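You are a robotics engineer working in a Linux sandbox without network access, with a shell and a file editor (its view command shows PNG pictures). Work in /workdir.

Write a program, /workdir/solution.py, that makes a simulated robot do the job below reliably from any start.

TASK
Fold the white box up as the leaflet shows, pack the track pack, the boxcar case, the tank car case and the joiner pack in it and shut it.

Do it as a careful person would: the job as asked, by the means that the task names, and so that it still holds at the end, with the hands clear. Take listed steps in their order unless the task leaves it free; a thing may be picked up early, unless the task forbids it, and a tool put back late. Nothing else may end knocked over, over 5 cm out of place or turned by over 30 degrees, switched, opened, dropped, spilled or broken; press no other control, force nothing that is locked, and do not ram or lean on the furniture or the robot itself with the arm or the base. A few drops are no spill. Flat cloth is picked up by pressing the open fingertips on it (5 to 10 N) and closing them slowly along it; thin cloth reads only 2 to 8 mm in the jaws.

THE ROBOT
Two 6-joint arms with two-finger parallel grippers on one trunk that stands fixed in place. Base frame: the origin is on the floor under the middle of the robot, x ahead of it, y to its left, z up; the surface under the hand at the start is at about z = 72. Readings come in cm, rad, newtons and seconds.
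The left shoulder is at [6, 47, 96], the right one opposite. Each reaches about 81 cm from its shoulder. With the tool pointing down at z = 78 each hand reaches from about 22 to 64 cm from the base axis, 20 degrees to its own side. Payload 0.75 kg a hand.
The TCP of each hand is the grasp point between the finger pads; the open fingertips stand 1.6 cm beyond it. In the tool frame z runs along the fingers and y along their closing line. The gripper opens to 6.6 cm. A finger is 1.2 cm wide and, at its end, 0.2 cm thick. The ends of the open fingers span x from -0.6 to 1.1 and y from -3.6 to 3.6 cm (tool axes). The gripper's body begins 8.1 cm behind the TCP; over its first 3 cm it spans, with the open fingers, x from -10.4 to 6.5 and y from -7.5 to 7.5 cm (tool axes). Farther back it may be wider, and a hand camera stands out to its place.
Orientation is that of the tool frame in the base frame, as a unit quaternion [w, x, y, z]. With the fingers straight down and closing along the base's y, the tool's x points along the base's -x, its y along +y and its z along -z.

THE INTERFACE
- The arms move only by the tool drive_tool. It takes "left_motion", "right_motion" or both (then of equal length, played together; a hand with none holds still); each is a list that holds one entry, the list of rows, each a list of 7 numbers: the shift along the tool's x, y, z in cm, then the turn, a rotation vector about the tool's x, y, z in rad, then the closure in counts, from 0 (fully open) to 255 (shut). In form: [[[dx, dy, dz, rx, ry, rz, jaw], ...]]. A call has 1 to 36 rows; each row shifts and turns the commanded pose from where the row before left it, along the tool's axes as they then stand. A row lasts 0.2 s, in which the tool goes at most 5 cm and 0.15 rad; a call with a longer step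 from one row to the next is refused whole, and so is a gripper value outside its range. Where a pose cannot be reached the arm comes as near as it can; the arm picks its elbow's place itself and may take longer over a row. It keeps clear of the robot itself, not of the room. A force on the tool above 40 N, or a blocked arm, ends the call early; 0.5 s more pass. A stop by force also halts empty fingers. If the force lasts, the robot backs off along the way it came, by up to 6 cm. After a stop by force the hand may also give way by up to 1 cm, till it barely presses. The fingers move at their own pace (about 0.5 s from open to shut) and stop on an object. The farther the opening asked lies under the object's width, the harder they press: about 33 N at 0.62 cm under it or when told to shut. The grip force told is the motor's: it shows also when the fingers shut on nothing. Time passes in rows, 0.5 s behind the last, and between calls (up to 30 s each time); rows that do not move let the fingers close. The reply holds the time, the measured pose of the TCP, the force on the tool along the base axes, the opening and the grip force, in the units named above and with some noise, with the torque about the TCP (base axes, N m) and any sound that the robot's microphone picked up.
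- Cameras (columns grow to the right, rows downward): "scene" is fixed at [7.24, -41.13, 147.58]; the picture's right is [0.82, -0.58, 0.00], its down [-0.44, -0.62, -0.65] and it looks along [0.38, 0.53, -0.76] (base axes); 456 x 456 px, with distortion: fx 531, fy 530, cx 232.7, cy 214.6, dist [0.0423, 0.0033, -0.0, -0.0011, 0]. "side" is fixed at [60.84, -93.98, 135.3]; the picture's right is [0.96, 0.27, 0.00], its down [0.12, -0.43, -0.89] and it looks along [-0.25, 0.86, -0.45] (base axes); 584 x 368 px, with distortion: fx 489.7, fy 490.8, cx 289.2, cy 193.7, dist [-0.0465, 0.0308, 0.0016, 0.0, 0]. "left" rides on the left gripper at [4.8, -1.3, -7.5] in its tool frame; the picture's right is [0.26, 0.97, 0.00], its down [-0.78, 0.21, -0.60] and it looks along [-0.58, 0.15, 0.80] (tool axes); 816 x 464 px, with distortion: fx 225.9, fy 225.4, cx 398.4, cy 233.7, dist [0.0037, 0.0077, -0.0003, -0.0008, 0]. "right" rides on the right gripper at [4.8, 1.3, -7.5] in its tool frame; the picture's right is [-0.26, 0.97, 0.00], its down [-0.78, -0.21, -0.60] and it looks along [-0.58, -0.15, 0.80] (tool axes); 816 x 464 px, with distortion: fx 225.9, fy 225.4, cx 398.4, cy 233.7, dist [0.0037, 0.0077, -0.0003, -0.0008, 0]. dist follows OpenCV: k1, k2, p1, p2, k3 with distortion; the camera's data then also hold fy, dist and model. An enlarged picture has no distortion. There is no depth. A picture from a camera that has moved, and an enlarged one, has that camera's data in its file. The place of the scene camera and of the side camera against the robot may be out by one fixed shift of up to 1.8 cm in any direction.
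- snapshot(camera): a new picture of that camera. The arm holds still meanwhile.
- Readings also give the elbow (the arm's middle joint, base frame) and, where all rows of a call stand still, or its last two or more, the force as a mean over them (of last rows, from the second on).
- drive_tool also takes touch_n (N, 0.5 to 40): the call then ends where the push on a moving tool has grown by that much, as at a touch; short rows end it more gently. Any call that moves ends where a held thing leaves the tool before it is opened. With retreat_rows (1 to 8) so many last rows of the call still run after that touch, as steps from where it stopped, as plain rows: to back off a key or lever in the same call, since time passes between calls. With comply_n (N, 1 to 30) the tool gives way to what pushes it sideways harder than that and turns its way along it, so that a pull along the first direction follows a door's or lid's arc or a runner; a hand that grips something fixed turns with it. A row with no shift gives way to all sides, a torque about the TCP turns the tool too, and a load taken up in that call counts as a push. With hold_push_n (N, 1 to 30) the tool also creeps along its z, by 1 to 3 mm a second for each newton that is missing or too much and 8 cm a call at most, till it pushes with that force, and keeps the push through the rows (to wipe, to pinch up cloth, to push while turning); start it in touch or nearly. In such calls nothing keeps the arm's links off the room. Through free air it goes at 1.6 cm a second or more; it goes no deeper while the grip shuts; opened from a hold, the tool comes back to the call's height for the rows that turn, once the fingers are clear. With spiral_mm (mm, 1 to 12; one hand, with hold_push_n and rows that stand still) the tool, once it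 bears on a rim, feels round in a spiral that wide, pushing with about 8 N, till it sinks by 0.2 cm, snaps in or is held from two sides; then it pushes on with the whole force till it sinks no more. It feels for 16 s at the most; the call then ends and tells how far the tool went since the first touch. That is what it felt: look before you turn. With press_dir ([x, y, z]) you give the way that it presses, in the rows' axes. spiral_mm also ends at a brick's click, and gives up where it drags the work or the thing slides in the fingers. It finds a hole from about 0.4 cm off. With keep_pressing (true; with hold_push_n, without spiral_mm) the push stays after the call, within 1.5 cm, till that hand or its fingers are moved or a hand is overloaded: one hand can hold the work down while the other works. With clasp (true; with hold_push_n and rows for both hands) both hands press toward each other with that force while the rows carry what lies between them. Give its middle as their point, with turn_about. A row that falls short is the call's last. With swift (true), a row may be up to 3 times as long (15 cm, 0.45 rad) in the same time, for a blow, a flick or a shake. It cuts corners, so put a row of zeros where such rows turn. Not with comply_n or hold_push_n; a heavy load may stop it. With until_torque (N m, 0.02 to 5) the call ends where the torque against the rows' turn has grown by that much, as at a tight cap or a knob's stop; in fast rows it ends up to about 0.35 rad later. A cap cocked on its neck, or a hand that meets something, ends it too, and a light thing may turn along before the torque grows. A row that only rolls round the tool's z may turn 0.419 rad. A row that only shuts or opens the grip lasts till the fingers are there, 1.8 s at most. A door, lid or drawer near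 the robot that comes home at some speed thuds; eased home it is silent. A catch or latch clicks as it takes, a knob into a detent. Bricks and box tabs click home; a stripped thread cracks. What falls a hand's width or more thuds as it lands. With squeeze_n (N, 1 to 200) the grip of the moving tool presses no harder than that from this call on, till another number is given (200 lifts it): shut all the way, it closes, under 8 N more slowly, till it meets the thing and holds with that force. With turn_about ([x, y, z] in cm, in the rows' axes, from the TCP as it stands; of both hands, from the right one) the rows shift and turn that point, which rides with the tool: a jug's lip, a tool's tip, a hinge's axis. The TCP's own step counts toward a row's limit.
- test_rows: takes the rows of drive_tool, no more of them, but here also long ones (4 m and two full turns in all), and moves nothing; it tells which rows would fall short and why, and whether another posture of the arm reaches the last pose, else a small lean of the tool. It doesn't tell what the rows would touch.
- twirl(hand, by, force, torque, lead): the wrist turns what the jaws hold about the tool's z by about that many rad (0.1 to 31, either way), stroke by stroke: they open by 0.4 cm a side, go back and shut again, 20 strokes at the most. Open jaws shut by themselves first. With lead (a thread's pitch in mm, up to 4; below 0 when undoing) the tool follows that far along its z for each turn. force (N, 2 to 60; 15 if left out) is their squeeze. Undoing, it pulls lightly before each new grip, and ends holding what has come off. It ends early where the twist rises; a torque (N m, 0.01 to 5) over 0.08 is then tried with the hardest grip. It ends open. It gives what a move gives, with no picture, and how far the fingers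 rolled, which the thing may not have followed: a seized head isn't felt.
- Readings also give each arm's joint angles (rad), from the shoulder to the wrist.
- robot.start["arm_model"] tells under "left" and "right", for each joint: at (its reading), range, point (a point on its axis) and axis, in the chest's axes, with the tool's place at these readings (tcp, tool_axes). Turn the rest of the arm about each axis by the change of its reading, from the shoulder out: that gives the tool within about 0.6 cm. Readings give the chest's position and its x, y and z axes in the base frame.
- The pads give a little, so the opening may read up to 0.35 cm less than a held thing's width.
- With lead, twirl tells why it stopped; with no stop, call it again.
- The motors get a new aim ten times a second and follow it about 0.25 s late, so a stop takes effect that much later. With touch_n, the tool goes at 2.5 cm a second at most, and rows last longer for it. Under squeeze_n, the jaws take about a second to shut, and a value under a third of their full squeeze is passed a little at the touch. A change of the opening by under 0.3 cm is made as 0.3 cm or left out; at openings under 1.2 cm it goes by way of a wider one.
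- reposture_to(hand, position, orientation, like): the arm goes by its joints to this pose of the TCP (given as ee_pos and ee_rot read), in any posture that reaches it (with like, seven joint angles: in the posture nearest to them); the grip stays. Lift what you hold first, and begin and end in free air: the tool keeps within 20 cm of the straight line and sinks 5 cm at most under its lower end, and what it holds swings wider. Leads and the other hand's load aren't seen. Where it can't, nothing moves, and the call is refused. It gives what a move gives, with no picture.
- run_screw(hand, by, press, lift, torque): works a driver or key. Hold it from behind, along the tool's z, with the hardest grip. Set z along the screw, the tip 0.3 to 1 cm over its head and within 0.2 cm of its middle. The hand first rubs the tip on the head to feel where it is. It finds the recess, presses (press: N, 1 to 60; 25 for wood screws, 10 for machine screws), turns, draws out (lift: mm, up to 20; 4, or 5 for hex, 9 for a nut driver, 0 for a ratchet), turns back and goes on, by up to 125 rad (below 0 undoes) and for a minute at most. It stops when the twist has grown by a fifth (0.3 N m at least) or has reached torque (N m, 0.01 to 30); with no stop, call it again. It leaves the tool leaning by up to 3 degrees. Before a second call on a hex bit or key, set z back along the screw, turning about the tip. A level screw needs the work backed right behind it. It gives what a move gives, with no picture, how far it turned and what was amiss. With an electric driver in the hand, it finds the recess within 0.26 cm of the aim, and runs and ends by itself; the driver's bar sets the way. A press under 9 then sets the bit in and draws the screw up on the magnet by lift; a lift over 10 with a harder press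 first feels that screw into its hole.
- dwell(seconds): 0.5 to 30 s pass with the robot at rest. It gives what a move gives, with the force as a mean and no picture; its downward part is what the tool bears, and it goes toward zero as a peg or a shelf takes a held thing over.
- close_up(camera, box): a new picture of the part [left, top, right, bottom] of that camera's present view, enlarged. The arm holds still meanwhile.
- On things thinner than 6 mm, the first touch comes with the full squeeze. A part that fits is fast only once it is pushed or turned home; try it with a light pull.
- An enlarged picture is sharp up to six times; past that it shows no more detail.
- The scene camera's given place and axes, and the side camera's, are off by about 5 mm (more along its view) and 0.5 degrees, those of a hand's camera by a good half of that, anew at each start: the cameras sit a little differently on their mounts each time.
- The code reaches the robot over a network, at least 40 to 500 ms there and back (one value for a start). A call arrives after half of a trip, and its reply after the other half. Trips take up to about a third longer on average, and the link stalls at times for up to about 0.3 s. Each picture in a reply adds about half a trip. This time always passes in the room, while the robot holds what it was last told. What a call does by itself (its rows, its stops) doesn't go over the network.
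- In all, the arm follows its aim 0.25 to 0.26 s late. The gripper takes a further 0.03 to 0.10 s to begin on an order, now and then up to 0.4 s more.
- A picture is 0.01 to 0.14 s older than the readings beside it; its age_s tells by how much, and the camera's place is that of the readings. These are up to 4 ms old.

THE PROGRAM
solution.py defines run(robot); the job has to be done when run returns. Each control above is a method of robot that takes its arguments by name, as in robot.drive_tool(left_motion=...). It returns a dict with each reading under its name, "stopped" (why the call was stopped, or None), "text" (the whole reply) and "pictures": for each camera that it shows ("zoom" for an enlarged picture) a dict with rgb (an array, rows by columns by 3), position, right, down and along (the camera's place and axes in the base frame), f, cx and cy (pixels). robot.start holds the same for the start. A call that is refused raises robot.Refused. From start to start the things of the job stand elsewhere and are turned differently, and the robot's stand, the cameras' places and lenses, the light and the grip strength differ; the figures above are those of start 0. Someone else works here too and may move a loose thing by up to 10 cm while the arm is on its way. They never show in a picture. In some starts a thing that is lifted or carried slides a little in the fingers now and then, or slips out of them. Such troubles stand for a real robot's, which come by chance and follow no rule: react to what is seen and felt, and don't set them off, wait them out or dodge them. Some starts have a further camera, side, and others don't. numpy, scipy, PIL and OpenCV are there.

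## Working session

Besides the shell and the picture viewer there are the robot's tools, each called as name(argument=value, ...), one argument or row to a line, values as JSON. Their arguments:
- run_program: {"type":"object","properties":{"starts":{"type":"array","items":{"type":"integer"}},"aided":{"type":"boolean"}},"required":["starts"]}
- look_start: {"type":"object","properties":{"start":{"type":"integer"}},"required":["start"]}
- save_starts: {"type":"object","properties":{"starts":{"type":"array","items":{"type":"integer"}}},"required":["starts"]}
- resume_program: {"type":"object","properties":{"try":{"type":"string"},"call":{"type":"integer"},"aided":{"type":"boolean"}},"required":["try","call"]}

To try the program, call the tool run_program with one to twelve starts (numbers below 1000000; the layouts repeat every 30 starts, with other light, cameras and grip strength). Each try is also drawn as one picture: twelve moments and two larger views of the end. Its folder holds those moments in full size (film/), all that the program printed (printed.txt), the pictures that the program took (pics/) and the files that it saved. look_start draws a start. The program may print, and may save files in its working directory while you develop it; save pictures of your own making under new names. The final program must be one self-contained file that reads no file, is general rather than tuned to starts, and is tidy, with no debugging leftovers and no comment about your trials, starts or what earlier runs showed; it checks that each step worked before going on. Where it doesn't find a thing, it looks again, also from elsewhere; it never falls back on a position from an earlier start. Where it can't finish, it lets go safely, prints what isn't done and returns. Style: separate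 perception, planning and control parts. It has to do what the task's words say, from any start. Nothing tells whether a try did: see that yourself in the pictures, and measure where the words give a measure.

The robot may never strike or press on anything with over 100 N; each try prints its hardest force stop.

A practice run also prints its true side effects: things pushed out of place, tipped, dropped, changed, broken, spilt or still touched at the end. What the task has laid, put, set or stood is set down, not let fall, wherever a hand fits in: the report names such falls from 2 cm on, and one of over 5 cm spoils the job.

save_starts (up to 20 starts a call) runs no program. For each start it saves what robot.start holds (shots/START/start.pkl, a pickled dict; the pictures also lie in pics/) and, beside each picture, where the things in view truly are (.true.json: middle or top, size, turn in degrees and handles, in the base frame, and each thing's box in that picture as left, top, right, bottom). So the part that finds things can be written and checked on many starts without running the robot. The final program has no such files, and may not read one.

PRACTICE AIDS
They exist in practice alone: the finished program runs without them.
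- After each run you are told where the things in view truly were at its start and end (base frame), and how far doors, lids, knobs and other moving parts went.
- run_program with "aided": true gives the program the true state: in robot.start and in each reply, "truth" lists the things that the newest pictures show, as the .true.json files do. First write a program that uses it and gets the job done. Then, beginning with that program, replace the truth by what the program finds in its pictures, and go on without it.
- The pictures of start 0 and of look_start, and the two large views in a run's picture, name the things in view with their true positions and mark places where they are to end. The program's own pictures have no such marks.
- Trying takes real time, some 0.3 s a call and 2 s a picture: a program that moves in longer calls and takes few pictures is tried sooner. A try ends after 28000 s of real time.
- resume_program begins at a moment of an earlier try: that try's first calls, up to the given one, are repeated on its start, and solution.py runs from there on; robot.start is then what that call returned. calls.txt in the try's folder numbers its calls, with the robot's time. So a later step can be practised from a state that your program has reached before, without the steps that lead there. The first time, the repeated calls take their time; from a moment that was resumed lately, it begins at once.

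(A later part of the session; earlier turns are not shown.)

run_program(
  starts=[74,89,82,77,63,71,68,76,72,86,65,88],
  aided=true,
)

```text
start 74: the program did not end by itself; ended at 218 s after 58 calls; force stops 0; side effects: none; picture: runs/066_start74/film.png
truly, at the start (base frame, cm): white box middle [31.1, 34.9, 72.1], turned -16.0 degrees; track pack middle [41.6, -2.2, 73.5], turned 73.0 degrees; white box inside top [31.2, 35.0, 72.2], turned -16.0 degrees; boxcar case middle [54.9, -6.8, 73.6], turned 74.0 degrees; tank car case middle [48.2, -4.5, 73.6], turned 67.0 degrees; joiner pack middle [35.0, 0.1, 73.6], turned 65.0 degrees; packing board middle [44.9, -3.4, 72.3], turned 71.0 degrees; white box right front ear middle [39.3, 21.0, 72.1], turned to -0.0 degrees (shut 90.0, open 0.0); white box front wall middle [28.1, 24.2, 72.1], turned to -0.0 degrees (shut 90.0, open 0.0); white box wall top middle [27.4, 21.5, 72.1], turned to -0.0 degrees (shut 90.0, open 0.0); white box inner wall middle [26.6, 18.8, 72.1], turned to -0.0 degrees (shut 90.0, open 0.0); white box right side middle [42.4, 31.7, 72.1], turned to 0.0 degrees (shut 90.0, open 0.0); white box left front ear middle [16.9, 27.3, 72.1], turned to -0.0 degrees (shut 90.0, open 0.0); white box left side middle [19.9, 38.1, 72.1], turned to -0.0 degrees (shut 90.0, open 0.0); white box right back ear middle [45.3, 42.3, 72.1], turned to 0.0 degrees (shut 90.0, open 0.0); white box back wall middle [34.1, 45.6, 72.1], turned to -0.0 degrees (shut 90.0, open 0.0)
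truly, at the end (base frame, cm): white box middle [31.1, 34.9, 72.1], turned -16.0 degrees; track pack middle [41.6, -2.2, 73.5], turned 73.0 degrees; white box inside top [31.2, 35.0, 72.2], turned -16.0 degrees; boxcar case middle [54.9, -6.8, 73.6], turned 74.0 degrees; tank car case middle [48.2, -4.5, 73.6], turned 67.0 degrees; joiner pack middle [35.0, 0.1, 73.6], turned 65.0 degrees; white box left back ear middle [22.9, 48.7, 72.1], turned to 0.0 degrees (shut 90.0, open 0.0); white box back wall middle [34.1, 45.6, 72.1], turned to -0.0 degrees (shut 90.0, open 0.0); white box left lid wing middle [26.7, 59.2, 72.1], turned to 0.0 degrees (shut 90.0, open 0.0); white box left side middle [19.9, 38.1, 72.1], turned to -0.0 degrees (shut 90.0, open 0.0); white box lid middle [37.0, 55.9, 72.1], turned to 0.0 degrees (shut 90.0, open 0.0); white box right back ear middle [45.3, 42.3, 72.1], turned to 0.0 degrees (shut 90.0, open 0.0); white box right lid wing middle [47.5, 53.3, 72.1], turned to 0.0 degrees (shut 90.0, open 0.0); white box right side middle [42.4, 31.7, 72.1], turned to 0.0 degrees (shut 90.0, open 0.0); white box lid flap middle [39.8, 65.8, 72.1], turned to 0.0 degrees (shut 90.0, open 0.0); white box left front ear middle [16.9, 27.3, 72.1], turned to -0.0 degrees (shut 90.0, open 0.0)
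truly, parts that move: white box right front ear turns from 90 (shut) to 0 (open) degrees: -0 at the start, -0 to -0 on the way, -0 at the end; white box front wall turns from 90 (shut) to 0 (open) degrees: -0 at the start, -0 to -0 on the way, -0 at the end; white box wall top turns from 90 (shut) to 0 (open) degrees: -0 at the start, -0 to -0 on the way, -0 at the end; white box inner wall turns from 90 (shut) to 0 (open) degrees: -0 at the start, -0 to -0 on the way, -0 at the end; white box right side turns from 90 (shut) to 0 (open) degrees: 0 at the start, 0 to 0 on the way, 0 at the end; white box left front ear turns from 90 (shut) to 0 (open) degrees: -0 at the start, -0 to -0 on the way, -0 at the end; white box left side turns from 90 (shut) to 0 (open) degrees: -0 at the start, -0 to -0 on the way, -0 at the end; white box right back ear turns from 90 (shut) to 0 (open) degrees: 0 at the start, 0 to 0 on the way, 0 at the end

start 89: the program did not end by itself; ended at 223 s after 57 calls; force stops 0; side effects: none; picture: runs/066_start89/film.png
truly, at the start (base frame, cm): white box middle [42.8, 32.2, 72.1], turned 0.0 degrees; track pack middle [39.5, -4.2, 73.5], turned 49.0 degrees; white box inside top [42.8, 32.3, 72.2], turned 0.0 degrees; boxcar case middle [49.7, -13.7, 73.6], turned 50.0 degrees; tank car case middle [44.6, -9.0, 73.6], turned 43.0 degrees; joiner pack middle [34.4, 0.6, 73.6], turned 41.0 degrees; packing board middle [42.1, -6.6, 72.3], turned 47.0 degrees; white box left side middle [31.1, 32.3, 72.1], turned to -0.0 degrees (shut 90.0, open 0.0); white box front wall middle [42.8, 21.1, 72.1], turned to -0.0 degrees (shut 90.0, open 0.0); white box left front ear middle [31.1, 21.1, 72.1], turned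 to -0.0 degrees (shut 90.0, open 0.0); white box wall top middle [42.7, 18.3, 72.1], turned to -0.0 degrees (shut 90.0, open 0.0); white box inner wall middle [42.7, 15.5, 72.1], turned to 0.0 degrees (shut 90.0, open 0.0); white box back wall middle [42.9, 43.3, 72.1], turned to -0.0 degrees (shut 90.0, open 0.0); white box left back ear middle [31.3, 43.3, 72.1], turned to 0.0 degrees (shut 90.0, open 0.0); white box right side middle [54.6, 32.1, 72.1], turned to -0.0 degrees (shut 90.0, open 0.0); white box right front ear middle [54.4, 20.9, 72.1], turned to -0.0 degrees (shut 90.0, open 0.0)
truly, at the end (base frame, cm): white box middle [42.8, 32.2, 72.1], turned 0.0 degrees; track pack middle [39.5, -4.2, 73.5], turned 49.0 degrees; white box inside top [42.8, 32.3, 72.2], turned 0.0 degrees; boxcar case middle [49.7, -13.7, 73.6], turned 50.0 degrees; tank car case middle [44.6, -9.0, 73.6], turned 43.0 degrees; joiner pack middle [34.4, 0.6, 73.6], turned 41.0 degrees; white box left back ear middle [31.3, 43.3, 72.1], turned to 0.0 degrees (shut 90.0, open 0.0); white box left lid wing middle [32.2, 54.4, 72.1], turned to 0.0 degrees (shut 90.0, open 0.0); white box back wall middle [42.9, 43.3, 72.1], turned to -0.0 degrees (shut 90.0, open 0.0); white box left side middle [31.1, 32.3, 72.1], turned to -0.0 degrees (shut 90.0, open 0.0); white box lid middle [43.0, 54.0, 72.1], turned to 0.0 degrees (shut 90.0, open 0.0); packing board middle [42.1, -6.6, 72.3], turned 47.0 degrees; white box lid flap middle [43.1, 64.3, 72.1], turned to 0.0 degrees (shut 90.0, open 0.0); white box right back ear middle [54.6, 43.1, 72.1], turned to 0.0 degrees (shut 90.0, open 0.0); white box right lid wing middle [53.8, 54.2, 72.1], turned to 0.0 degrees (shut 90.0,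 open 0.0); white box left front ear middle [31.1, 21.1, 72.1], turned to -0.0 degrees (shut 90.0, open 0.0)
truly, parts that move: white box left side turns from 90 (shut) to 0 (open) degrees: -0 at the start, -0 to -0 on the way, -0 at the end; white box front wall turns from 90 (shut) to 0 (open) degrees: -0 at the start, -0 to -0 on the way, -0 at the end; white box left front ear turns from 90 (shut) to 0 (open) degrees: -0 at the start, -0 to -0 on the way, -0 at the end; white box wall top turns from 90 (shut) to 0 (open) degrees: -0 at the start, -0 to -0 on the way, -0 at the end; white box inner wall turns from 90 (shut) to 0 (open) degrees: 0 at the start, 0 to 0 on the way, 0 at the end; white box back wall turns from 90 (shut) to 0 (open) degrees: -0 at the start, -0 to -0 on the way, -0 at the end; white box left back ear turns from 90 (shut) to 0 (open) degrees: 0 at the start, 0 to 0 on the way, 0 at the end; white box right side turns from 90 (shut) to 0 (open) degrees: -0 at the start, -0 to -0 on the way, -0 at the end

start 82: the program ran to its end; ended at 3274 s after 1089 calls; force stops 0; side effects: none; picture: runs/066_start82/film.png
truly, at the start (base frame, cm): white box middle [48.7, 25.7, 72.1], turned 20.0 degrees; track pack middle [55.2, -9.5, 73.5], turned -106.0 degrees; white box inside top [48.7, 25.8, 72.2], turned 20.0 degrees; boxcar case middle [41.9, -5.1, 73.6], turned -105.0 degrees; tank car case middle [48.5, -7.3, 73.6], turned -112.0 degrees; joiner pack middle [61.8, -11.7, 73.6], turned -114.0 degrees; white box left side middle [37.7, 21.6, 72.1], turned to 0.0 degrees (shut 90.0, open 0.0); white box left back ear middle [33.9, 31.9, 72.1], turned to 0.0 degrees (shut 90.0, open 0.0); white box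 back wall middle [44.9, 36.0, 72.1], turned to -0.0 degrees (shut 90.0, open 0.0); white box left front ear middle [41.7, 11.2, 72.1], turned to -0.0 degrees (shut 90.0, open 0.0); white box front wall middle [52.6, 15.3, 72.1], turned to -0.0 degrees (shut 90.0, open 0.0); white box wall top middle [53.6, 12.6, 72.1], turned to 0.0 degrees (shut 90.0, open 0.0); white box right side middle [59.7, 29.8, 72.1], turned to -0.0 degrees (shut 90.0, open 0.0); white box inner wall middle [54.6, 10.0, 72.1], turned to 0.0 degrees (shut 90.0, open 0.0); white box left lid wing middle [30.9, 42.6, 72.1], turned to 0.0 degrees (shut 90.0, open 0.0); white box right back ear middle [55.8, 40.1, 72.1], turned to 0.0 degrees (shut 90.0, open 0.0)
truly, at the end (base frame, cm): white box middle [38.4, 11.8, 72.1], turned 0.0 degrees; track pack middle [33.5, 11.9, 73.1], turned -88.0 degrees; white box inside top [38.4, 11.9, 72.2], turned 0.0 degrees; boxcar case middle [37.3, 9.3, 73.2], turned -86.0 degrees; tank car case middle [42.6, 9.1, 73.2], turned -86.0 degrees; joiner pack middle [41.2, 16.4, 73.2], turned 0.0 degrees; white box left back ear middle [32.2, 20.0, 74.7], turned to 90.3 degrees (shut 90.0, open 0.0); white box back wall middle [38.5, 20.3, 74.7], turned to 88.3 degrees (shut 90.0, open 0.0); white box right back ear middle [44.8, 20.0, 74.7], turned to 90.3 degrees (shut 90.0, open 0.0); white box lid middle [38.4, 12.3, 77.0], turned to 93.8 degrees (shut 90.0, open 0.0); white box left lid wing middle [30.0, 12.1, 74.9], turned to 99.3 degrees (shut 90.0, open 0.0); white box left side middle [29.3, 11.9, 74.7], turned to 89.5 degrees (shut 90.0, open 0.0); packing board middle [49.3, -8.0, 72.3], turned -106.0 degrees
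truly, parts that move: white box left side turns from 90 (shut) to 0 (open) degrees: 0 at the start, 0 to 147.5 on the way, 89.5 at the end; white box left back ear turns from 90 (shut) to 0 (open) degrees: 0 at the start, -23.4 to 152.9 on the way, 90.3 at the end; white box back wall turns from 90 (shut) to 0 (open) degrees: -0 at the start, -1.6 to 90.5 on the way, 88.3 at the end; white box left front ear turns from 90 (shut) to 0 (open) degrees: -0 at the start, -23.4 to 157.8 on the way, 89.6 at the end; white box front wall turns from 90 (shut) to 0 (open) degrees: -0 at the start, -1.7 to 90.5 on the way, 89.5 at the end; white box wall top turns from 90 (shut) to 0 (open) degrees: 0 at the start, -0.2 to 102.1 on the way, 88.5 at the end; white box right side turns from 90 (shut) to 0 (open) degrees: -0 at the start, -0 to 147.4 on the way, 89.5 at the end; white box inner wall turns from 90 (shut) to 0 (open) degrees: 0 at the start, -0.1 to 105 on the way, 90.7 at the end
Trying to make room: the board did not give way
Trying to make room: the board did not give way
Trying to make room: the board did not give way
Trying to pack the box: the joiner pack is not in the jaws
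undone []

start 77: the program ran to its end; ended at 4543 s after 1567 calls; force stops 0; side effects: none; picture: runs/066_start77/film.png
truly, at the start (base frame, cm): white box middle [48.5, 27.7, 72.1], turned 4.0 degrees; track pack middle [52.8, -4.8, 73.5], turned 9.0 degrees; white box inside top [48.5, 27.8, 72.2], turned 4.0 degrees; boxcar case middle [54.6, -18.7, 73.6], turned 10.0 degrees; tank car case middle [53.7, -11.7, 73.6], turned 3.0 degrees; joiner pack middle [51.8, 2.2, 73.6], turned 1.0 degrees; white box left side middle [36.8, 26.9, 72.1], turned to -0.0 degrees (shut 90.0, open 0.0); white box left front ear middle [37.7, 15.7, 72.1], turned to -0.0 degrees (shut 90.0, open 0.0); white box front wall middle [49.3, 16.6, 72.1], turned to -0.0 degrees (shut 90.0, open 0.0); white box wall top middle [49.5, 13.8, 72.1], turned to -0.0 degrees (shut 90.0, open 0.0); white box inner wall middle [49.7, 11.0, 72.1], turned to 0.0 degrees (shut 90.0, open 0.0); packing board middle [53.2, -8.3, 72.3], turned 7.0 degrees; white box left back ear middle [36.1, 37.8, 72.1], turned to 0.0 degrees (shut 90.0, open 0.0); white box back wall middle [47.7, 38.7, 72.1], turned to -0.0 degrees (shut 90.0, open 0.0); white box right side middle [60.2, 28.5, 72.1], turned to -0.0 degrees (shut 90.0, open 0.0); white box right front ear middle [61.0, 17.4, 72.1], turned to -0.0 degrees (shut 90.0, open 0.0)
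truly, at the end (base frame, cm): white box middle [33.0, 10.9, 72.1], turned 2.0 degrees; track pack middle [27.8, 11.4, 73.1], turned 88.0 degrees; white box inside top [33.0, 11.0, 72.2], turned 2.0 degrees; boxcar case middle [31.5, 8.7, 73.2], turned 89.0 degrees; tank car case middle [37.1, 8.7, 73.2], turned 93.0 degrees; joiner pack middle [36.3, 15.3, 73.2], turned -179.0 degrees; white box back wall middle [32.7, 19.4, 74.7], turned to 88.7 degrees (shut 90.0, open 0.0); white box left back ear middle [26.4, 18.9, 74.7], turned to 90.8 degrees (shut 90.0, open 0.0); white box right back ear middle [39.1, 19.3, 74.7], turned to 90.8 degrees (shut 90.0, open 0.0); white box lid middle [33.0, 11.4, 77.0], turned to 93.5 degrees (shut 90.0, open 0.0); white box left lid wing middle [24.5, 10.8, 74.9], turned to 95.6 degrees (shut 90.0, open 0.0); white box left side middle [23.9, 10.6, 74.7], turned to 89.5 degrees (shut 90.0, open 0.0); white box right lid wing middle [41.5, 11.4, 74.9], turned to 96.7 degrees (shut 90.0, open 0.0); white box wall top middle [33.3, 2.7, 77.3], turned to 87.6 degrees (shut 90.0, open 0.0); white box right side middle [42.1, 11.2, 74.7], turned to 89.5 degrees (shut 90.0, open 0.0)
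truly, parts that move: white box left side turns from 90 (shut) to 0 (open) degrees: -0 at the start, -0 to 149.8 on the way, 89.5 at the end; white box left front ear turns from 90 (shut) to 0 (open) degrees: -0 at the start, -31.7 to 155.9 on the way, 89.6 at the end; white box front wall turns from 90 (shut) to 0 (open) degrees: -0 at the start, -4.3 to 90.5 on the way, 89.5 at the end; white box wall top turns from 90 (shut) to 0 (open) degrees: -0 at the start, -0.2 to 101.8 on the way, 87.6 at the end; white box inner wall turns from 90 (shut) to 0 (open) degrees: 0 at the start, -0.2 to 105.8 on the way, 91.6 at the end; white box left back ear turns from 90 (shut) to 0 (open) degrees: 0 at the start, -31.6 to 154.8 on the way, 90.8 at the end; white box back wall turns from 90 (shut) to 0 (open) degrees: -0 at the start, -1.4 to 90.5 on the way, 88.7 at the end; white box right side turns from 90 (shut) to 0 (open) degrees: -0 at the start, -0 to 146.8 on the way, 89.5 at the end
Trying to raise the left side wall: the left side does not stay up
Trying to raise the left side wall: the left side does not stay up
Trying to pack the box: the joiner pack is not in the jaws
undone []

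start 63: the program did not end by itself; ended at 232 s after 57 calls; force stops 0; side effects: none; picture: runs/066_start63/film.png
truly, at the start (base frame, cm): white box middle [47.4, 24.8, 72.1], turned -11.0 degrees; track pack middle [47.5, -4.9, 73.5], turned -97.0 degrees; white box inside top [47.4, 24.9, 72.2], turned -11.0 degrees; boxcar case middle [33.6, -2.7, 73.6], turned -96.0 degrees; tank car case middle [40.6, -3.8, 73.6], turned -103.0 degrees; joiner pack middle [54.4, -6.0, 73.6], turned -105.0 degrees; packing board middle [44.0, -4.4, 72.3], turned -99.0 degrees; white box inner wall middle [44.2, 8.4, 72.1], turned to -0.0 degrees (shut 90.0, open 0.0); white box wall top middle [44.7, 11.2, 72.1], turned to -0.0 degrees (shut 90.0, open 0.0); white box left front ear middle [33.8, 16.1, 72.1], turned to -0.0 degrees (shut 90.0, open 0.0); white box front wall middle [45.2, 14.0, 72.1], turned to -0.0 degrees (shut 90.0, open 0.0); white box left side middle [35.9, 27.1, 72.1], turned to 0.0 degrees (shut 90.0, open 0.0); white box right front ear middle [56.7, 11.7, 72.1], turned to -0.0 degrees (shut 90.0, open 0.0); white box left back ear middle [38.0, 37.9, 72.1], turned to 0.0 degrees (shut 90.0, open 0.0); white box back wall middle [49.5, 35.7, 72.1], turned to -0.0 degrees (shut 90.0, open 0.0); white box right side middle [58.9, 22.6, 72.1], turned to 0.0 degrees (shut 90.0, open 0.0)
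truly, at the end (base frame, cm): white box middle [47.4, 24.8, 72.1], turned -11.0 degrees; track pack middle [47.5, -4.9, 73.5], turned -97.0 degrees; white box inside top [47.4, 24.9, 72.2], turned -11.0 degrees; boxcar case middle [33.6, -2.7, 73.6], turned -96.0 degrees; tank car case middle [40.6, -3.8, 73.6], turned -103.0 degrees; joiner pack middle [54.4, -6.0, 73.6], turned -105.0 degrees; white box left lid wing middle [41.0, 48.6, 72.1], turned to 0.0 degrees (shut 90.0, open 0.0); white box left back ear middle [38.0, 37.9, 72.1], turned to 0.0 degrees (shut 90.0, open 0.0); white box left side middle [35.9, 27.1, 72.1], turned to 0.0 degrees (shut 90.0, open 0.0); white box lid middle [51.5, 46.2, 72.1], turned to 0.0 degrees (shut 90.0, open 0.0); white box back wall middle [49.5, 35.7, 72.1], turned to -0.0 degrees (shut 90.0, open 0.0); packing board middle [44.0, -4.4, 72.3], turned -99.0 degrees; white box lid flap middle [53.5, 56.3, 72.1], turned to 0.0 degrees (shut 90.0, open 0.0); white box left front ear middle [33.8, 16.1, 72.1], turned to -0.0 degrees (shut 90.0, open 0.0); white box right lid wing middle [62.2, 44.5, 72.1], turned to 0.0 degrees (shut 90.0, open 0.0); white box right back ear middle [60.9, 33.4, 72.1], turned to 0.0 degrees (shut 90.0, open 0.0)
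truly, parts that move: white box inner wall turns from 90 (shut) to 0 (open) degrees: -0 at the start, -0 to -0 on the way, -0 at the end; white box wall top turns from 90 (shut) to 0 (open) degrees: -0 at the start, -0 to -0 on the way, -0 at the end; white box left front ear turns from 90 (shut) to 0 (open) degrees: -0 at the start, -0 to -0 on the way, -0 at the end; white box front wall turns from 90 (shut) to 0 (open) degrees: -0 at the start, -0 to -0 on the way, -0 at the end; white box left side turns from 90 (shut) to 0 (open) degrees: 0 at the start, 0 to 0 on the way, 0 at the end; white box right front ear turns from 90 (shut) to 0 (open) degrees: -0 at the start, -0 to -0 on the way, -0 at the end; white box left back ear turns from 90 (shut) to 0 (open) degrees: 0 at the start, 0 to 0 on the way, 0 at the end; white box back wall turns from 90 (shut) to 0 (open) degrees: -0 at the start, -0 to -0 on the way, -0 at the end

start 71: the simulator could not run this start; take another

start 68: the program ran to its end; ended at 3531 s after 1014 calls; force stops 1, the hardest at 40 N; side effects: none; picture: runs/066_start68/film.png
truly, at the start (base frame, cm): white box middle [41.2, 6.9, 72.1], turned -11.0 degrees; track pack middle [45.5, -16.6, 73.7], turned 72.0 degrees; white box inside top [41.2, 7.0, 72.2], turned -11.0 degrees; boxcar case middle [58.6, -21.3, 73.7], turned 73.0 degrees; tank car case middle [52.0, -18.9, 73.8], turned 66.0 degrees; joiner pack middle [38.9, -14.2, 73.8], turned 64.0 degrees; white box left side middle [29.7, 9.1, 72.1], turned to -0.0 degrees (shut 90.0, open 0.0); white box left front ear middle [27.6, -1.8, 72.1], turned to -0.0 degrees (shut 90.0, open 0.0); white box left back ear middle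 [31.8, 19.9, 72.1], turned to -0.0 degrees (shut 90.0, open 0.0); white box front wall middle [39.1, -4.0, 72.1], turned to -0.1 degrees (shut 90.0, open 0.0); white box back wall middle [43.3, 17.8, 72.1], turned to 0.0 degrees (shut 90.0, open 0.0); white box wall top middle [38.6, -6.7, 72.1], turned to -0.0 degrees (shut 90.0, open 0.0); white box inner wall middle [38.0, -9.5, 72.1], turned to -0.0 degrees (shut 90.0, open 0.0); packing board middle [48.8, -17.7, 72.4], turned 70.0 degrees; white box right side middle [52.7, 4.7, 72.1], turned to 0.0 degrees (shut 90.0, open 0.0); white box right front ear middle [50.6, -6.2, 72.1], turned to -0.0 degrees (shut 90.0, open 0.0)
truly, at the end (base frame, cm): white box middle [48.5, 15.1, 72.1], turned -40.0 degrees; track pack middle [44.4, 18.2, 73.1], turned -130.0 degrees; white box inside top [48.6, 15.2, 72.2], turned -40.0 degrees; boxcar case middle [46.1, 14.5, 73.2], turned 48.0 degrees; tank car case middle [50.5, 10.5, 73.2], turned 49.0 degrees; joiner pack middle [53.7, 17.6, 73.2], turned -41.0 degrees; white box left lid wing middle [42.7, 21.3, 80.7], turned to 98.3 degrees (shut 90.0, open 0.0); packing board middle [48.7, -17.8, 72.3], turned 71.0 degrees; white box left side middle [41.5, 21.0, 74.7], turned to 89.3 degrees (shut 90.0, open 0.0); white box left back ear middle [48.9, 25.5, 74.7], turned to 89.2 degrees (shut 90.0, open 0.0); white box lid middle [50.1, 17.1, 82.1], turned to 59.4 degrees (shut 90.0, open 0.0); white box lid flap middle [44.6, 10.5, 86.3], turned to 54.5 degrees (shut 90.0, open 0.0); white box left front ear middle [38.5, 12.8, 74.7], turned to 89.6 degrees (shut 90.0, open 0.0); white box back wall middle [54.1, 21.9, 74.7], turned to 83.7 degrees (shut 90.0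, open 0.0)
truly, parts that move: white box left side turns from 90 (shut) to 0 (open) degrees: -0 at the start, -0 to 147.1 on the way, 89.3 at the end; white box left front ear turns from 90 (shut) to 0 (open) degrees: -0 at the start, -22.4 to 154.6 on the way, 89.6 at the end; white box left back ear turns from 90 (shut) to 0 (open) degrees: -0 at the start, -22.4 to 155.2 on the way, 89.2 at the end; white box front wall turns from 90 (shut) to 0 (open) degrees: -0.1 at the start, -3.9 to 90.5 on the way, 89.5 at the end; white box back wall turns from 90 (shut) to 0 (open) degrees: 0 at the start, -1.5 to 90.5 on the way, 83.7 at the end; white box wall top turns from 90 (shut) to 0 (open) degrees: -0 at the start, -0.1 to 102.4 on the way, 88.6 at the end; white box inner wall turns from 90 (shut) to 0 (open) degrees: -0 at the start, -0.1 to 100.1 on the way, 90.6 at the end; white box right side turns from 90 (shut) to 0 (open) degrees: 0 at the start, 0 to 151.3 on the way, 89.2 at the end
Trying to shut the lid: the lid does not stay shut
Trying to shut the lid: stopped in row 1 (left hand): the force on the tool passed its limit at 40 N (the readings are from after the stop); the commanded pose is now the measured one
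Trying to shut the lid: the box is no longer where it was
Trying to shut the lid: the box is no longer where it was
Trying to shut the lid: the box is no longer where it was
Trying to shut the lid: the box is no longer where it was
Trying to shut the lid: the box is no longer where it was
Trying to shut the lid: the box is no longer where it was
Trying to shut the lid: the box is no longer where it was
undone ['shut the lid']

start 76: the program ran to its end; ended at 3710 s after 1300 calls; force stops 1, the hardest at 40 N; side effects: none; picture: runs/066_start76/film.png
truly, at the start (base frame, cm): white box middle [47.1, 30.4, 72.1], turned -1.0 degrees; track pack middle [55.5, -6.3, 73.5], turned -88.0 degrees; white box inside top [47.1, 30.6, 72.2], turned -1.0 degrees; boxcar case middle [41.5, -6.3, 73.6], turned -87.0 degrees; tank car case middle [48.5, -6.3, 73.6], turned -94.0 degrees; joiner pack middle [62.5, -6.2, 73.6], turned -96.0 degrees; white box left side middle [35.4, 30.7, 72.1], turned to 0.0 degrees (shut 90.0, open 0.0); packing board middle [52.0, -6.3, 72.3], turned -90.0 degrees; white box left front ear middle [35.2, 19.6, 72.1], turned to -0.0 degrees (shut 90.0, open 0.0); white box front wall middle [46.8, 19.4, 72.1], turned to -0.0 degrees (shut 90.0, open 0.0); white box left back ear middle [35.7, 41.7, 72.1], turned to 0.0 degrees (shut 90.0, open 0.0); white box back wall middle [47.3, 41.5, 72.1], turned to -0.0 degrees (shut 90.0, open 0.0); white box wall top middle [46.8, 16.5, 72.1], turned to -0.0 degrees (shut 90.0, open 0.0); white box inner wall middle [46.7, 13.7, 72.1], turned to -0.0 degrees (shut 90.0, open 0.0); white box right side middle [58.8, 30.2, 72.1], turned to 0.0 degrees (shut 90.0,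 open 0.0); white box right front ear middle [58.5, 19.0, 72.1], turned to -0.0 degrees (shut 90.0, open 0.0)
truly, at the end (base frame, cm): white box middle [38.1, 13.0, 72.1], turned 5.0 degrees; track pack middle [32.8, 13.1, 73.1], turned -84.0 degrees; white box inside top [38.1, 13.1, 72.2], turned 5.0 degrees; boxcar case middle [37.3, 9.6, 73.2], turned -75.0 degrees; tank car case middle [42.4, 11.6, 73.2], turned -82.0 degrees; joiner pack middle [40.1, 16.9, 74.0], turned -175.0 degrees; white box left back ear middle [31.0, 20.6, 74.7], turned to 89.7 degrees (shut 90.0, open 0.0); white box back wall middle [37.3, 21.5, 74.7], turned to 87.8 degrees (shut 90.0, open 0.0); white box right back ear middle [43.6, 21.8, 74.7], turned to 89.5 degrees (shut 90.0, open 0.0); white box lid middle [38.0, 13.6, 77.0], turned to 94.3 degrees (shut 90.0, open 0.0); white box left lid wing middle [29.7, 12.5, 75.0], turned to 100.1 degrees (shut 90.0, open 0.0); white box left side middle [29.0, 12.2, 74.7], turned to 89.5 degrees (shut 90.0, open 0.0)
truly, parts that move: white box left side turns from 90 (shut) to 0 (open) degrees: 0 at the start, 0 to 147 on the way, 89.5 at the end; white box left front ear turns from 90 (shut) to 0 (open) degrees: -0 at the start, -22 to 156.5 on the way, 89.6 at the end; white box front wall turns from 90 (shut) to 0 (open) degrees: -0 at the start, -2.6 to 90.5 on the way, 89.5 at the end; white box left back ear turns from 90 (shut) to 0 (open) degrees: 0 at the start, -22 to 155.3 on the way, 89.7 at the end; white box back wall turns from 90 (shut) to 0 (open) degrees: -0 at the start, -1.3 to 90.5 on the way, 87.8 at the end; white box wall top turns from 90 (shut) to 0 (open) degrees: -0 at the start, -0.2 to 102.1 on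 the way, 87.3 at the end; white box inner wall turns from 90 (shut) to 0 (open) degrees: -0 at the start, -0.1 to 108.2 on the way, 91.9 at the end; white box right side turns from 90 (shut) to 0 (open) degrees: 0 at the start, 0 to 146.8 on the way, 89.6 at the end
Trying to fold the left wing: the left lid wing does not stay up
Trying to fold the left wing: stopped in row 6 (left hand): the force on the tool passed its limit at 40 N (the readings are from after the stop); the commanded pose is now the measured one
undone []

start 72: the program ran to its end; ended at 2743 s after 957 calls; force stops 0; side effects: none; picture: runs/066_start72/film.png
truly, at the start (base frame, cm): white box middle [43.6, 21.5, 72.1], turned -7.0 degrees; track pack middle [49.4, -10.2, 73.5], turned 0.0 degrees; white box inside top [43.6, 21.6, 72.2], turned -7.0 degrees; boxcar case middle [48.9, -24.1, 73.6], turned 1.0 degrees; tank car case middle [49.2, -17.2, 73.6], turned -6.0 degrees; joiner pack middle [49.6, -3.2, 73.6], turned -8.0 degrees; packing board middle [49.3, -13.7, 72.3], turned -2.0 degrees; white box left front ear middle [30.7, 11.8, 72.1], turned to -0.0 degrees (shut 90.0, open 0.0); white box left side middle [31.9, 22.9, 72.1], turned to 0.0 degrees (shut 90.0, open 0.0); white box front wall middle [42.3, 10.5, 72.1], turned to -0.0 degrees (shut 90.0, open 0.0); white box wall top middle [41.9, 7.7, 72.1], turned to -0.0 degrees (shut 90.0, open 0.0); white box inner wall middle [41.6, 4.9, 72.1], turned to -0.0 degrees (shut 90.0, open 0.0); white box left back ear middle [33.3, 33.8, 72.1], turned to 0.0 degrees (shut 90.0, open 0.0); white box back wall middle [44.9, 32.5, 72.1], turned to -0.0 degrees (shut 90.0, open 0.0); white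 box right front ear middle [53.8, 9.0, 72.1], turned to -0.0 degrees (shut 90.0, open 0.0); white box right side middle [55.2, 20.1, 72.1], turned to 0.0 degrees (shut 90.0, open 0.0)
truly, at the end (base frame, cm): white box middle [33.3, 11.4, 72.1], turned -2.0 degrees; track pack middle [28.2, 10.7, 73.1], turned 84.0 degrees; white box inside top [33.3, 11.5, 72.2], turned -2.0 degrees; boxcar case middle [31.5, 7.7, 73.2], turned 84.0 degrees; tank car case middle [37.7, 9.3, 73.2], turned 87.0 degrees; joiner pack middle [35.6, 16.2, 73.2], turned 178.0 degrees; white box back wall middle [33.5, 19.9, 74.7], turned to 87.4 degrees (shut 90.0, open 0.0); white box left back ear middle [27.2, 19.8, 74.7], turned to 89.4 degrees (shut 90.0, open 0.0); white box right back ear middle [39.9, 19.4, 74.7], turned to 89.4 degrees (shut 90.0, open 0.0); packing board middle [49.3, -13.6, 72.3], turned -2.0 degrees; white box lid middle [33.3, 12.0, 78.0], turned to 87.3 degrees (shut 90.0, open 0.0); white box left lid wing middle [24.8, 11.7, 76.0], turned to 96.3 degrees (shut 90.0, open 0.0); white box left side middle [24.1, 11.6, 74.7], turned to 89.2 degrees (shut 90.0, open 0.0); white box right lid wing middle [41.7, 11.2, 76.0], turned to 97.8 degrees (shut 90.0, open 0.0); white box right side middle [42.4, 11.1, 74.7], turned to 89.2 degrees (shut 90.0, open 0.0); white box wall top middle [33.0, 3.1, 77.3], turned to 89.6 degrees (shut 90.0, open 0.0)
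truly, parts that move: white box left front ear turns from 90 (shut) to 0 (open) degrees: -0 at the start, -62.2 to 157.6 on the way, 89.6 at the end; white box left side turns from 90 (shut) to 0 (open) degrees: 0 at the start, 0 to 157.9 on the way, 89.2 at the end; white box front wall turns from 90 (shut) to 0 (open) degrees: -0 at the start, -1.4 to 90.5 on the way, 89.5 at the end; white box wall top turns from 90 (shut) to 0 (open) degrees: -0 at the start, -0.3 to 101.2 on the way, 89.6 at the end; white box inner wall turns from 90 (shut) to 0 (open) degrees: -0 at the start, -0.1 to 96.2 on the way, 89.6 at the end; white box left back ear turns from 90 (shut) to 0 (open) degrees: 0 at the start, -62.2 to 156.5 on the way, 89.4 at the end; white box back wall turns from 90 (shut) to 0 (open) degrees: -0 at the start, -1.5 to 90.5 on the way, 87.4 at the end; white box right front ear turns from 90 (shut) to 0 (open) degrees: -0 at the start, -45.1 to 156.4 on the way, 89.6 at the end
Trying to pack the box: the track pack is not in the jaws
undone []

start 86: the simulator could not run this start; take another

start 65: the program ran to its end; ended at 2937 s after 988 calls; force stops 0; side effects: none; picture: runs/066_start65/film.png
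truly, at the start (base frame, cm): white box middle [33.8, 22.3, 72.1], turned -21.0 degrees; track pack middle [38.2, -9.3, 73.5], turned 116.0 degrees; white box inside top [33.9, 22.4, 72.2], turned -21.0 degrees; boxcar case middle [50.9, -3.6, 73.6], turned 117.0 degrees; tank car case middle [44.5, -6.5, 73.6], turned 110.0 degrees; joiner pack middle [31.8, -12.2, 73.6], turned 108.0 degrees; white box front wall middle [29.9, 12.0, 72.1], turned to -0.0 degrees (shut 90.0, open 0.0); white box wall top middle [28.9, 9.3, 72.1], turned to -0.0 degrees (shut 90.0, open 0.0); white box inner wall middle [27.9, 6.7, 72.1], turned to -0.0 degrees (shut 90.0, open 0.0); white box right front ear middle [40.7, 7.7, 72.1], turned to -0.0 degrees (shut 90.0, open 0.0); white box right side middle [44.8, 18.1, 72.1], turned to 0.0 degrees (shut 90.0, open 0.0); white box left front ear middle [18.9, 16.1, 72.1], turned to -0.0 degrees (shut 90.0, open 0.0); white box left side middle [22.9, 26.5, 72.1], turned to 0.0 degrees (shut 90.0, open 0.0); packing board middle [41.3, -7.9, 72.3], turned 114.0 degrees; white box back wall middle [37.8, 32.6, 72.1], turned to -0.0 degrees (shut 90.0, open 0.0); white box right back ear middle [48.7, 28.4, 72.1], turned to 0.0 degrees (shut 90.0, open 0.0)
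truly, at the end (base frame, cm): white box middle [37.8, 11.6, 72.1], turned 6.0 degrees; track pack middle [32.6, 11.2, 73.1], turned 96.0 degrees; white box inside top [37.8, 11.7, 72.2], turned 6.0 degrees; boxcar case middle [37.8, 8.8, 73.2], turned 96.0 degrees; tank car case middle [43.6, 8.6, 73.2], turned 81.0 degrees; joiner pack middle [39.8, 16.7, 73.2], turned -175.0 degrees; white box left back ear middle [30.6, 19.2, 74.7], turned to 89.5 degrees (shut 90.0, open 0.0); white box back wall middle [36.9, 20.2, 74.7], turned to 87.4 degrees (shut 90.0, open 0.0); white box right back ear middle [43.3, 20.5, 74.7], turned to 89.5 degrees (shut 90.0, open 0.0); packing board middle [41.4, -7.9, 72.3], turned 114.0 degrees; white box lid middle [37.7, 12.2, 78.1], turned to 87.1 degrees (shut 90.0, open 0.0); white box left lid wing middle [29.3, 10.8, 76.1], turned to 94.3 degrees (shut 90.0, open 0.0); white box left side middle [28.7, 10.7, 74.7], turned to 89.5 degrees (shut 90.0, open 0.0); white box right lid wing middle [45.4, 12.5, 76.4], turned to 123.5 degrees (shut 90.0, open 0.0)
truly, parts that move: white box front wall turns from 90 (shut) to 0 (open) degrees: -0 at the start, -4 to 90.5 on the way, 89.5 at the end; white box wall top turns from 90 (shut) to 0 (open) degrees: -0 at the start, -0.2 to 102 on the way, 91.7 at the end; white box inner wall turns from 90 (shut) to 0 (open) degrees: -0 at the start, -0.1 to 94.6 on the way, 88.7 at the end; white box right front ear turns from 90 (shut) to 0 (open) degrees: -0 at the start, -42.1 to 155.9 on the way, 89.6 at the end; white box right side turns from 90 (shut) to 0 (open) degrees: 0 at the start, 0 to 151.6 on the way, 89.3 at the end; white box left front ear turns from 90 (shut) to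 0 (open) degrees: -0 at the start, -52.6 to 156.7 on the way, 89.6 at the end; white box left side turns from 90 (shut) to 0 (open) degrees: 0 at the start, 0 to 154.7 on the way, 89.5 at the end; white box back wall turns from 90 (shut) to 0 (open) degrees: -0 at the start, -0.8 to 90.5 on the way, 87.4 at the end
Trying to raise the right side wall: a pose was out of reach
Trying to raise the right side wall: a pose was out of reach
undone []

start 88: the program ran to its end; ended at 4727 s after 1288 calls; force stops 1, the hardest at 40 N; side effects: none; picture: runs/066_start88/film.png
truly, at the start (base frame, cm): white box middle [42.2, 14.6, 72.1], turned 12.0 degrees; track pack middle [50.5, -19.3, 73.5], turned -78.0 degrees; white box inside top [42.2, 14.8, 72.2], turned 12.0 degrees; boxcar case middle [36.7, -21.6, 73.6], turned -77.0 degrees; tank car case middle [43.6, -20.4, 73.6], turned -84.0 degrees; joiner pack middle [57.4, -18.1, 73.6], turned -86.0 degrees; packing board middle [47.1, -19.9, 72.3], turned -80.0 degrees; white box left side middle [30.8, 12.1, 72.1], turned to 0.0 degrees (shut 90.0, open 0.0); white box left front ear middle [33.2, 1.2, 72.1], turned to -0.0 degrees (shut 90.0, open 0.0); white box front wall middle [44.6, 3.8, 72.1], turned to -0.0 degrees (shut 90.0, open 0.0); white box wall top middle [45.2, 1.1, 72.1], turned to -0.0 degrees (shut 90.0, open 0.0); white box inner wall middle [45.8, -1.7, 72.1], turned to -0.0 degrees (shut 90.0, open 0.0); white box left back ear middle [28.4, 22.9, 72.1], turned to 0.0 degrees (shut 90.0, open 0.0); white box back wall middle [39.8, 25.4, 72.1], turned to -0.0 degrees (shut 90.0, open 0.0); white box right side middle [53.6, 17.2, 72.1], turned to 0.0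 degrees (shut 90.0, open 0.0); white box right front ear middle [56.0, 6.3, 72.1], turned to -0.0 degrees (shut 90.0, open 0.0)
truly, at the end (base frame, cm): white box middle [36.7, -5.4, 72.1], turned 10.0 degrees; track pack middle [31.8, -6.5, 73.1], turned -80.0 degrees; white box inside top [36.7, -5.3, 72.2], turned 10.0 degrees; boxcar case middle [35.8, -7.3, 73.2], turned -83.0 degrees; tank car case middle [41.6, -7.1, 73.2], turned -85.0 degrees; joiner pack middle [38.3, -0.5, 73.2], turned 0.0 degrees; white box lid flap middle [37.4, -9.7, 88.1], turned to -67.1 degrees (shut 90.0, open 0.0); white box left front ear middle [32.0, -14.6, 74.7], turned to 89.6 degrees (shut 90.0, open 0.0); white box wall top middle [38.1, -13.5, 77.3], turned to 94.6 degrees (shut 90.0, open 0.0); white box front wall middle [38.1, -13.8, 74.7], turned to 89.5 degrees (shut 90.0, open 0.0); white box inner wall middle [38.0, -13.3, 74.7], turned to 84.6 degrees (shut 90.0, open 0.0); white box left lid wing middle [28.1, -6.2, 80.1], turned to 93.9 degrees (shut 90.0, open 0.0); packing board middle [47.1, -19.9, 72.3], turned -80.0 degrees; white box right front ear middle [44.2, -12.5, 74.7], turned to 89.6 degrees (shut 90.0, open 0.0); white box lid middle [36.3, -3.3, 81.6], turned to 63.2 degrees (shut 90.0, open 0.0); white box left side middle [27.7, -7.0, 74.7], turned to 89.6 degrees (shut 90.0, open 0.0)
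truly, parts that move: white box left side turns from 90 (shut) to 0 (open) degrees: 0 at the start, 0 to 152.1 on the way, 89.6 at the end; white box left front ear turns from 90 (shut) to 0 (open) degrees: -0 at the start, -43.6 to 157.2 on the way, 89.6 at the end; white box front wall turns from 90 (shut) to 0 (open) degrees: -0 at the start, -4.6 to 90.7 on the way, 89.5 at the end; white box wall top turns from 90 (shut) to 0 (open) degrees: -0 at the start, -0.4 to 101.5 on the way, 94.6 at the end; white box inner wall turns from 90 (shut) to 0 (open) degrees: -0 at the start, -0.1 to 95.3 on the way, 84.6 at the end; white box left back ear turns from 90 (shut) to 0 (open) degrees: 0 at the start, -43.6 to 154.9 on the way, 89.3 at the end; white box back wall turns from 90 (shut) to 0 (open) degrees: -0 at the start, -1.7 to 91.1 on the way, 84.5 at the end; white box right side turns from 90 (shut) to 0 (open) degrees: 0 at the start, 0 to 150.9 on the way, 89.6 at the end
Trying to shut the lid: the lid does not stay shut
Trying to shut the lid: stopped in row 1 (right hand): the force on the tool passed its limit at 40 N (the readings are from after the stop); the commanded pose is now the measured one
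Trying to shut the lid: the box is no longer where it was
Trying to shut the lid: the box does not look as expected
Trying to shut the lid: the box does not look as expected
Trying to shut the lid: the box does not look as expected
Trying to shut the lid: the lid does not stay shut
Trying to shut the lid: the lid does not stay shut
Trying to shut the lid: the lid does not stay shut
undone ['shut the lid']
```

```bash
cd /workdir; for s in 74 89 63; do echo "--$s"; ls runs/066_start$s; tail -n 5 runs/066_start$s/diag.txt | cut -c1-250; tail -n 12 runs/066_start$s/printed.txt | cut -c1-250; tail -n 3 runs/066_start$s/calls.txt | cut -c1-200; done; free -g; nproc
```

```text
--74
calls.txt
diag.txt
film
film.png
pics
printed.txt
solution.py
#0 t0 == find the box 
#58 t217 survey [ 31.55  34.63 -16.34] [ 31.1  34.9 -16. ] edge 16.9 wall 89.0 [56.55 37.5   2.5 ] {'boar': [45.0, -3.9, -19.5], 'trac': [41.6, -2.7, 72.6], 'boxc': [54.7, -7.5, 72.9], 'tank': [48.1, -5.1, 66.0], 'join': [35.0, -0.4, 63.7]}
#58 t217 == make room 
56 209.6 s snapshot
57 217.4 s drive_tool
58 217.5 s snapshot
--89
calls.txt
diag.txt
film
film.png
pics
printed.txt
solution.py
#0 t0 == find the box 
#57 t223 survey [42.73 32.54  0.08] [42.8 32.2  0. ] edge 21.6 wall 84.5 [68.23 30.5   1.5 ] {'boar': [42.3, -6.4, -42.2], 'trac': [39.7, -4.0, 49.8], 'boxc': [50.1, -13.5, 51.5], 'tank': [44.8, -8.8, 43.8], 'join': [34.5, 0.7, 42.2]}
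#57 t223 == make room 
55 217.9 s drive_tool
56 223.1 s drive_tool
57 223.3 s snapshot
--63
calls.txt
diag.txt
film
film.png
pics
printed.txt
solution.py
#0 t0 == find the box 
#57 t232 survey [ 47.6   24.6  -11.59] [ 47.4  24.8 -11. ] edge 21.9 wall 83.5 [66.85 17.   -4.  ] {'boar': [43.9, -4.7, -9.5], 'trac': [47.4, -5.2, 82.5], 'boxc': [33.6, -2.9, 81.7], 'tank': [40.5, -4.1, 76.0], 'join': [54.3, -6.4, 73.5]}
#57 t232 == make room 
55 226.3 s drive_tool
56 232.3 s drive_tool
57 232.4 s snapshot
               total        used        free      shared  buff/cache   available
Mem:               3           0           3           0           0           3
Swap:              0           0           0
2
```

```bash
cd /workdir; ls; wc -l dev/f/*.py; ls runs | tail -30; free -m; nproc
```

```text
dev
diag.txt
pics
runs
shots
solution.py
start0
tools
   226 dev/f/a_geometry.py
   547 dev/f/b_perception.py
   743 dev/f/c_planning.py
   212 dev/f/d_control.py
   740 dev/f/e_job.py
  2468 total
063_start13
063_start15
063_start18
063_start20
063_start24
063_start7
063_start9
064_start32
064_start37
064_start38
064_start46
064_start51
064_start59
065_start14
065_start17
065_start22
065_start29
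065_start8
066_start63
066_start65
066_start68
066_start71
066_start72
066_start74
066_start76
066_start77
066_start82
066_start86
066_start88
066_start89
               total        used        free      shared  buff/cache   available
Mem:            3984         387        3470          13         361        3597
Swap:              0           0           0
2
```

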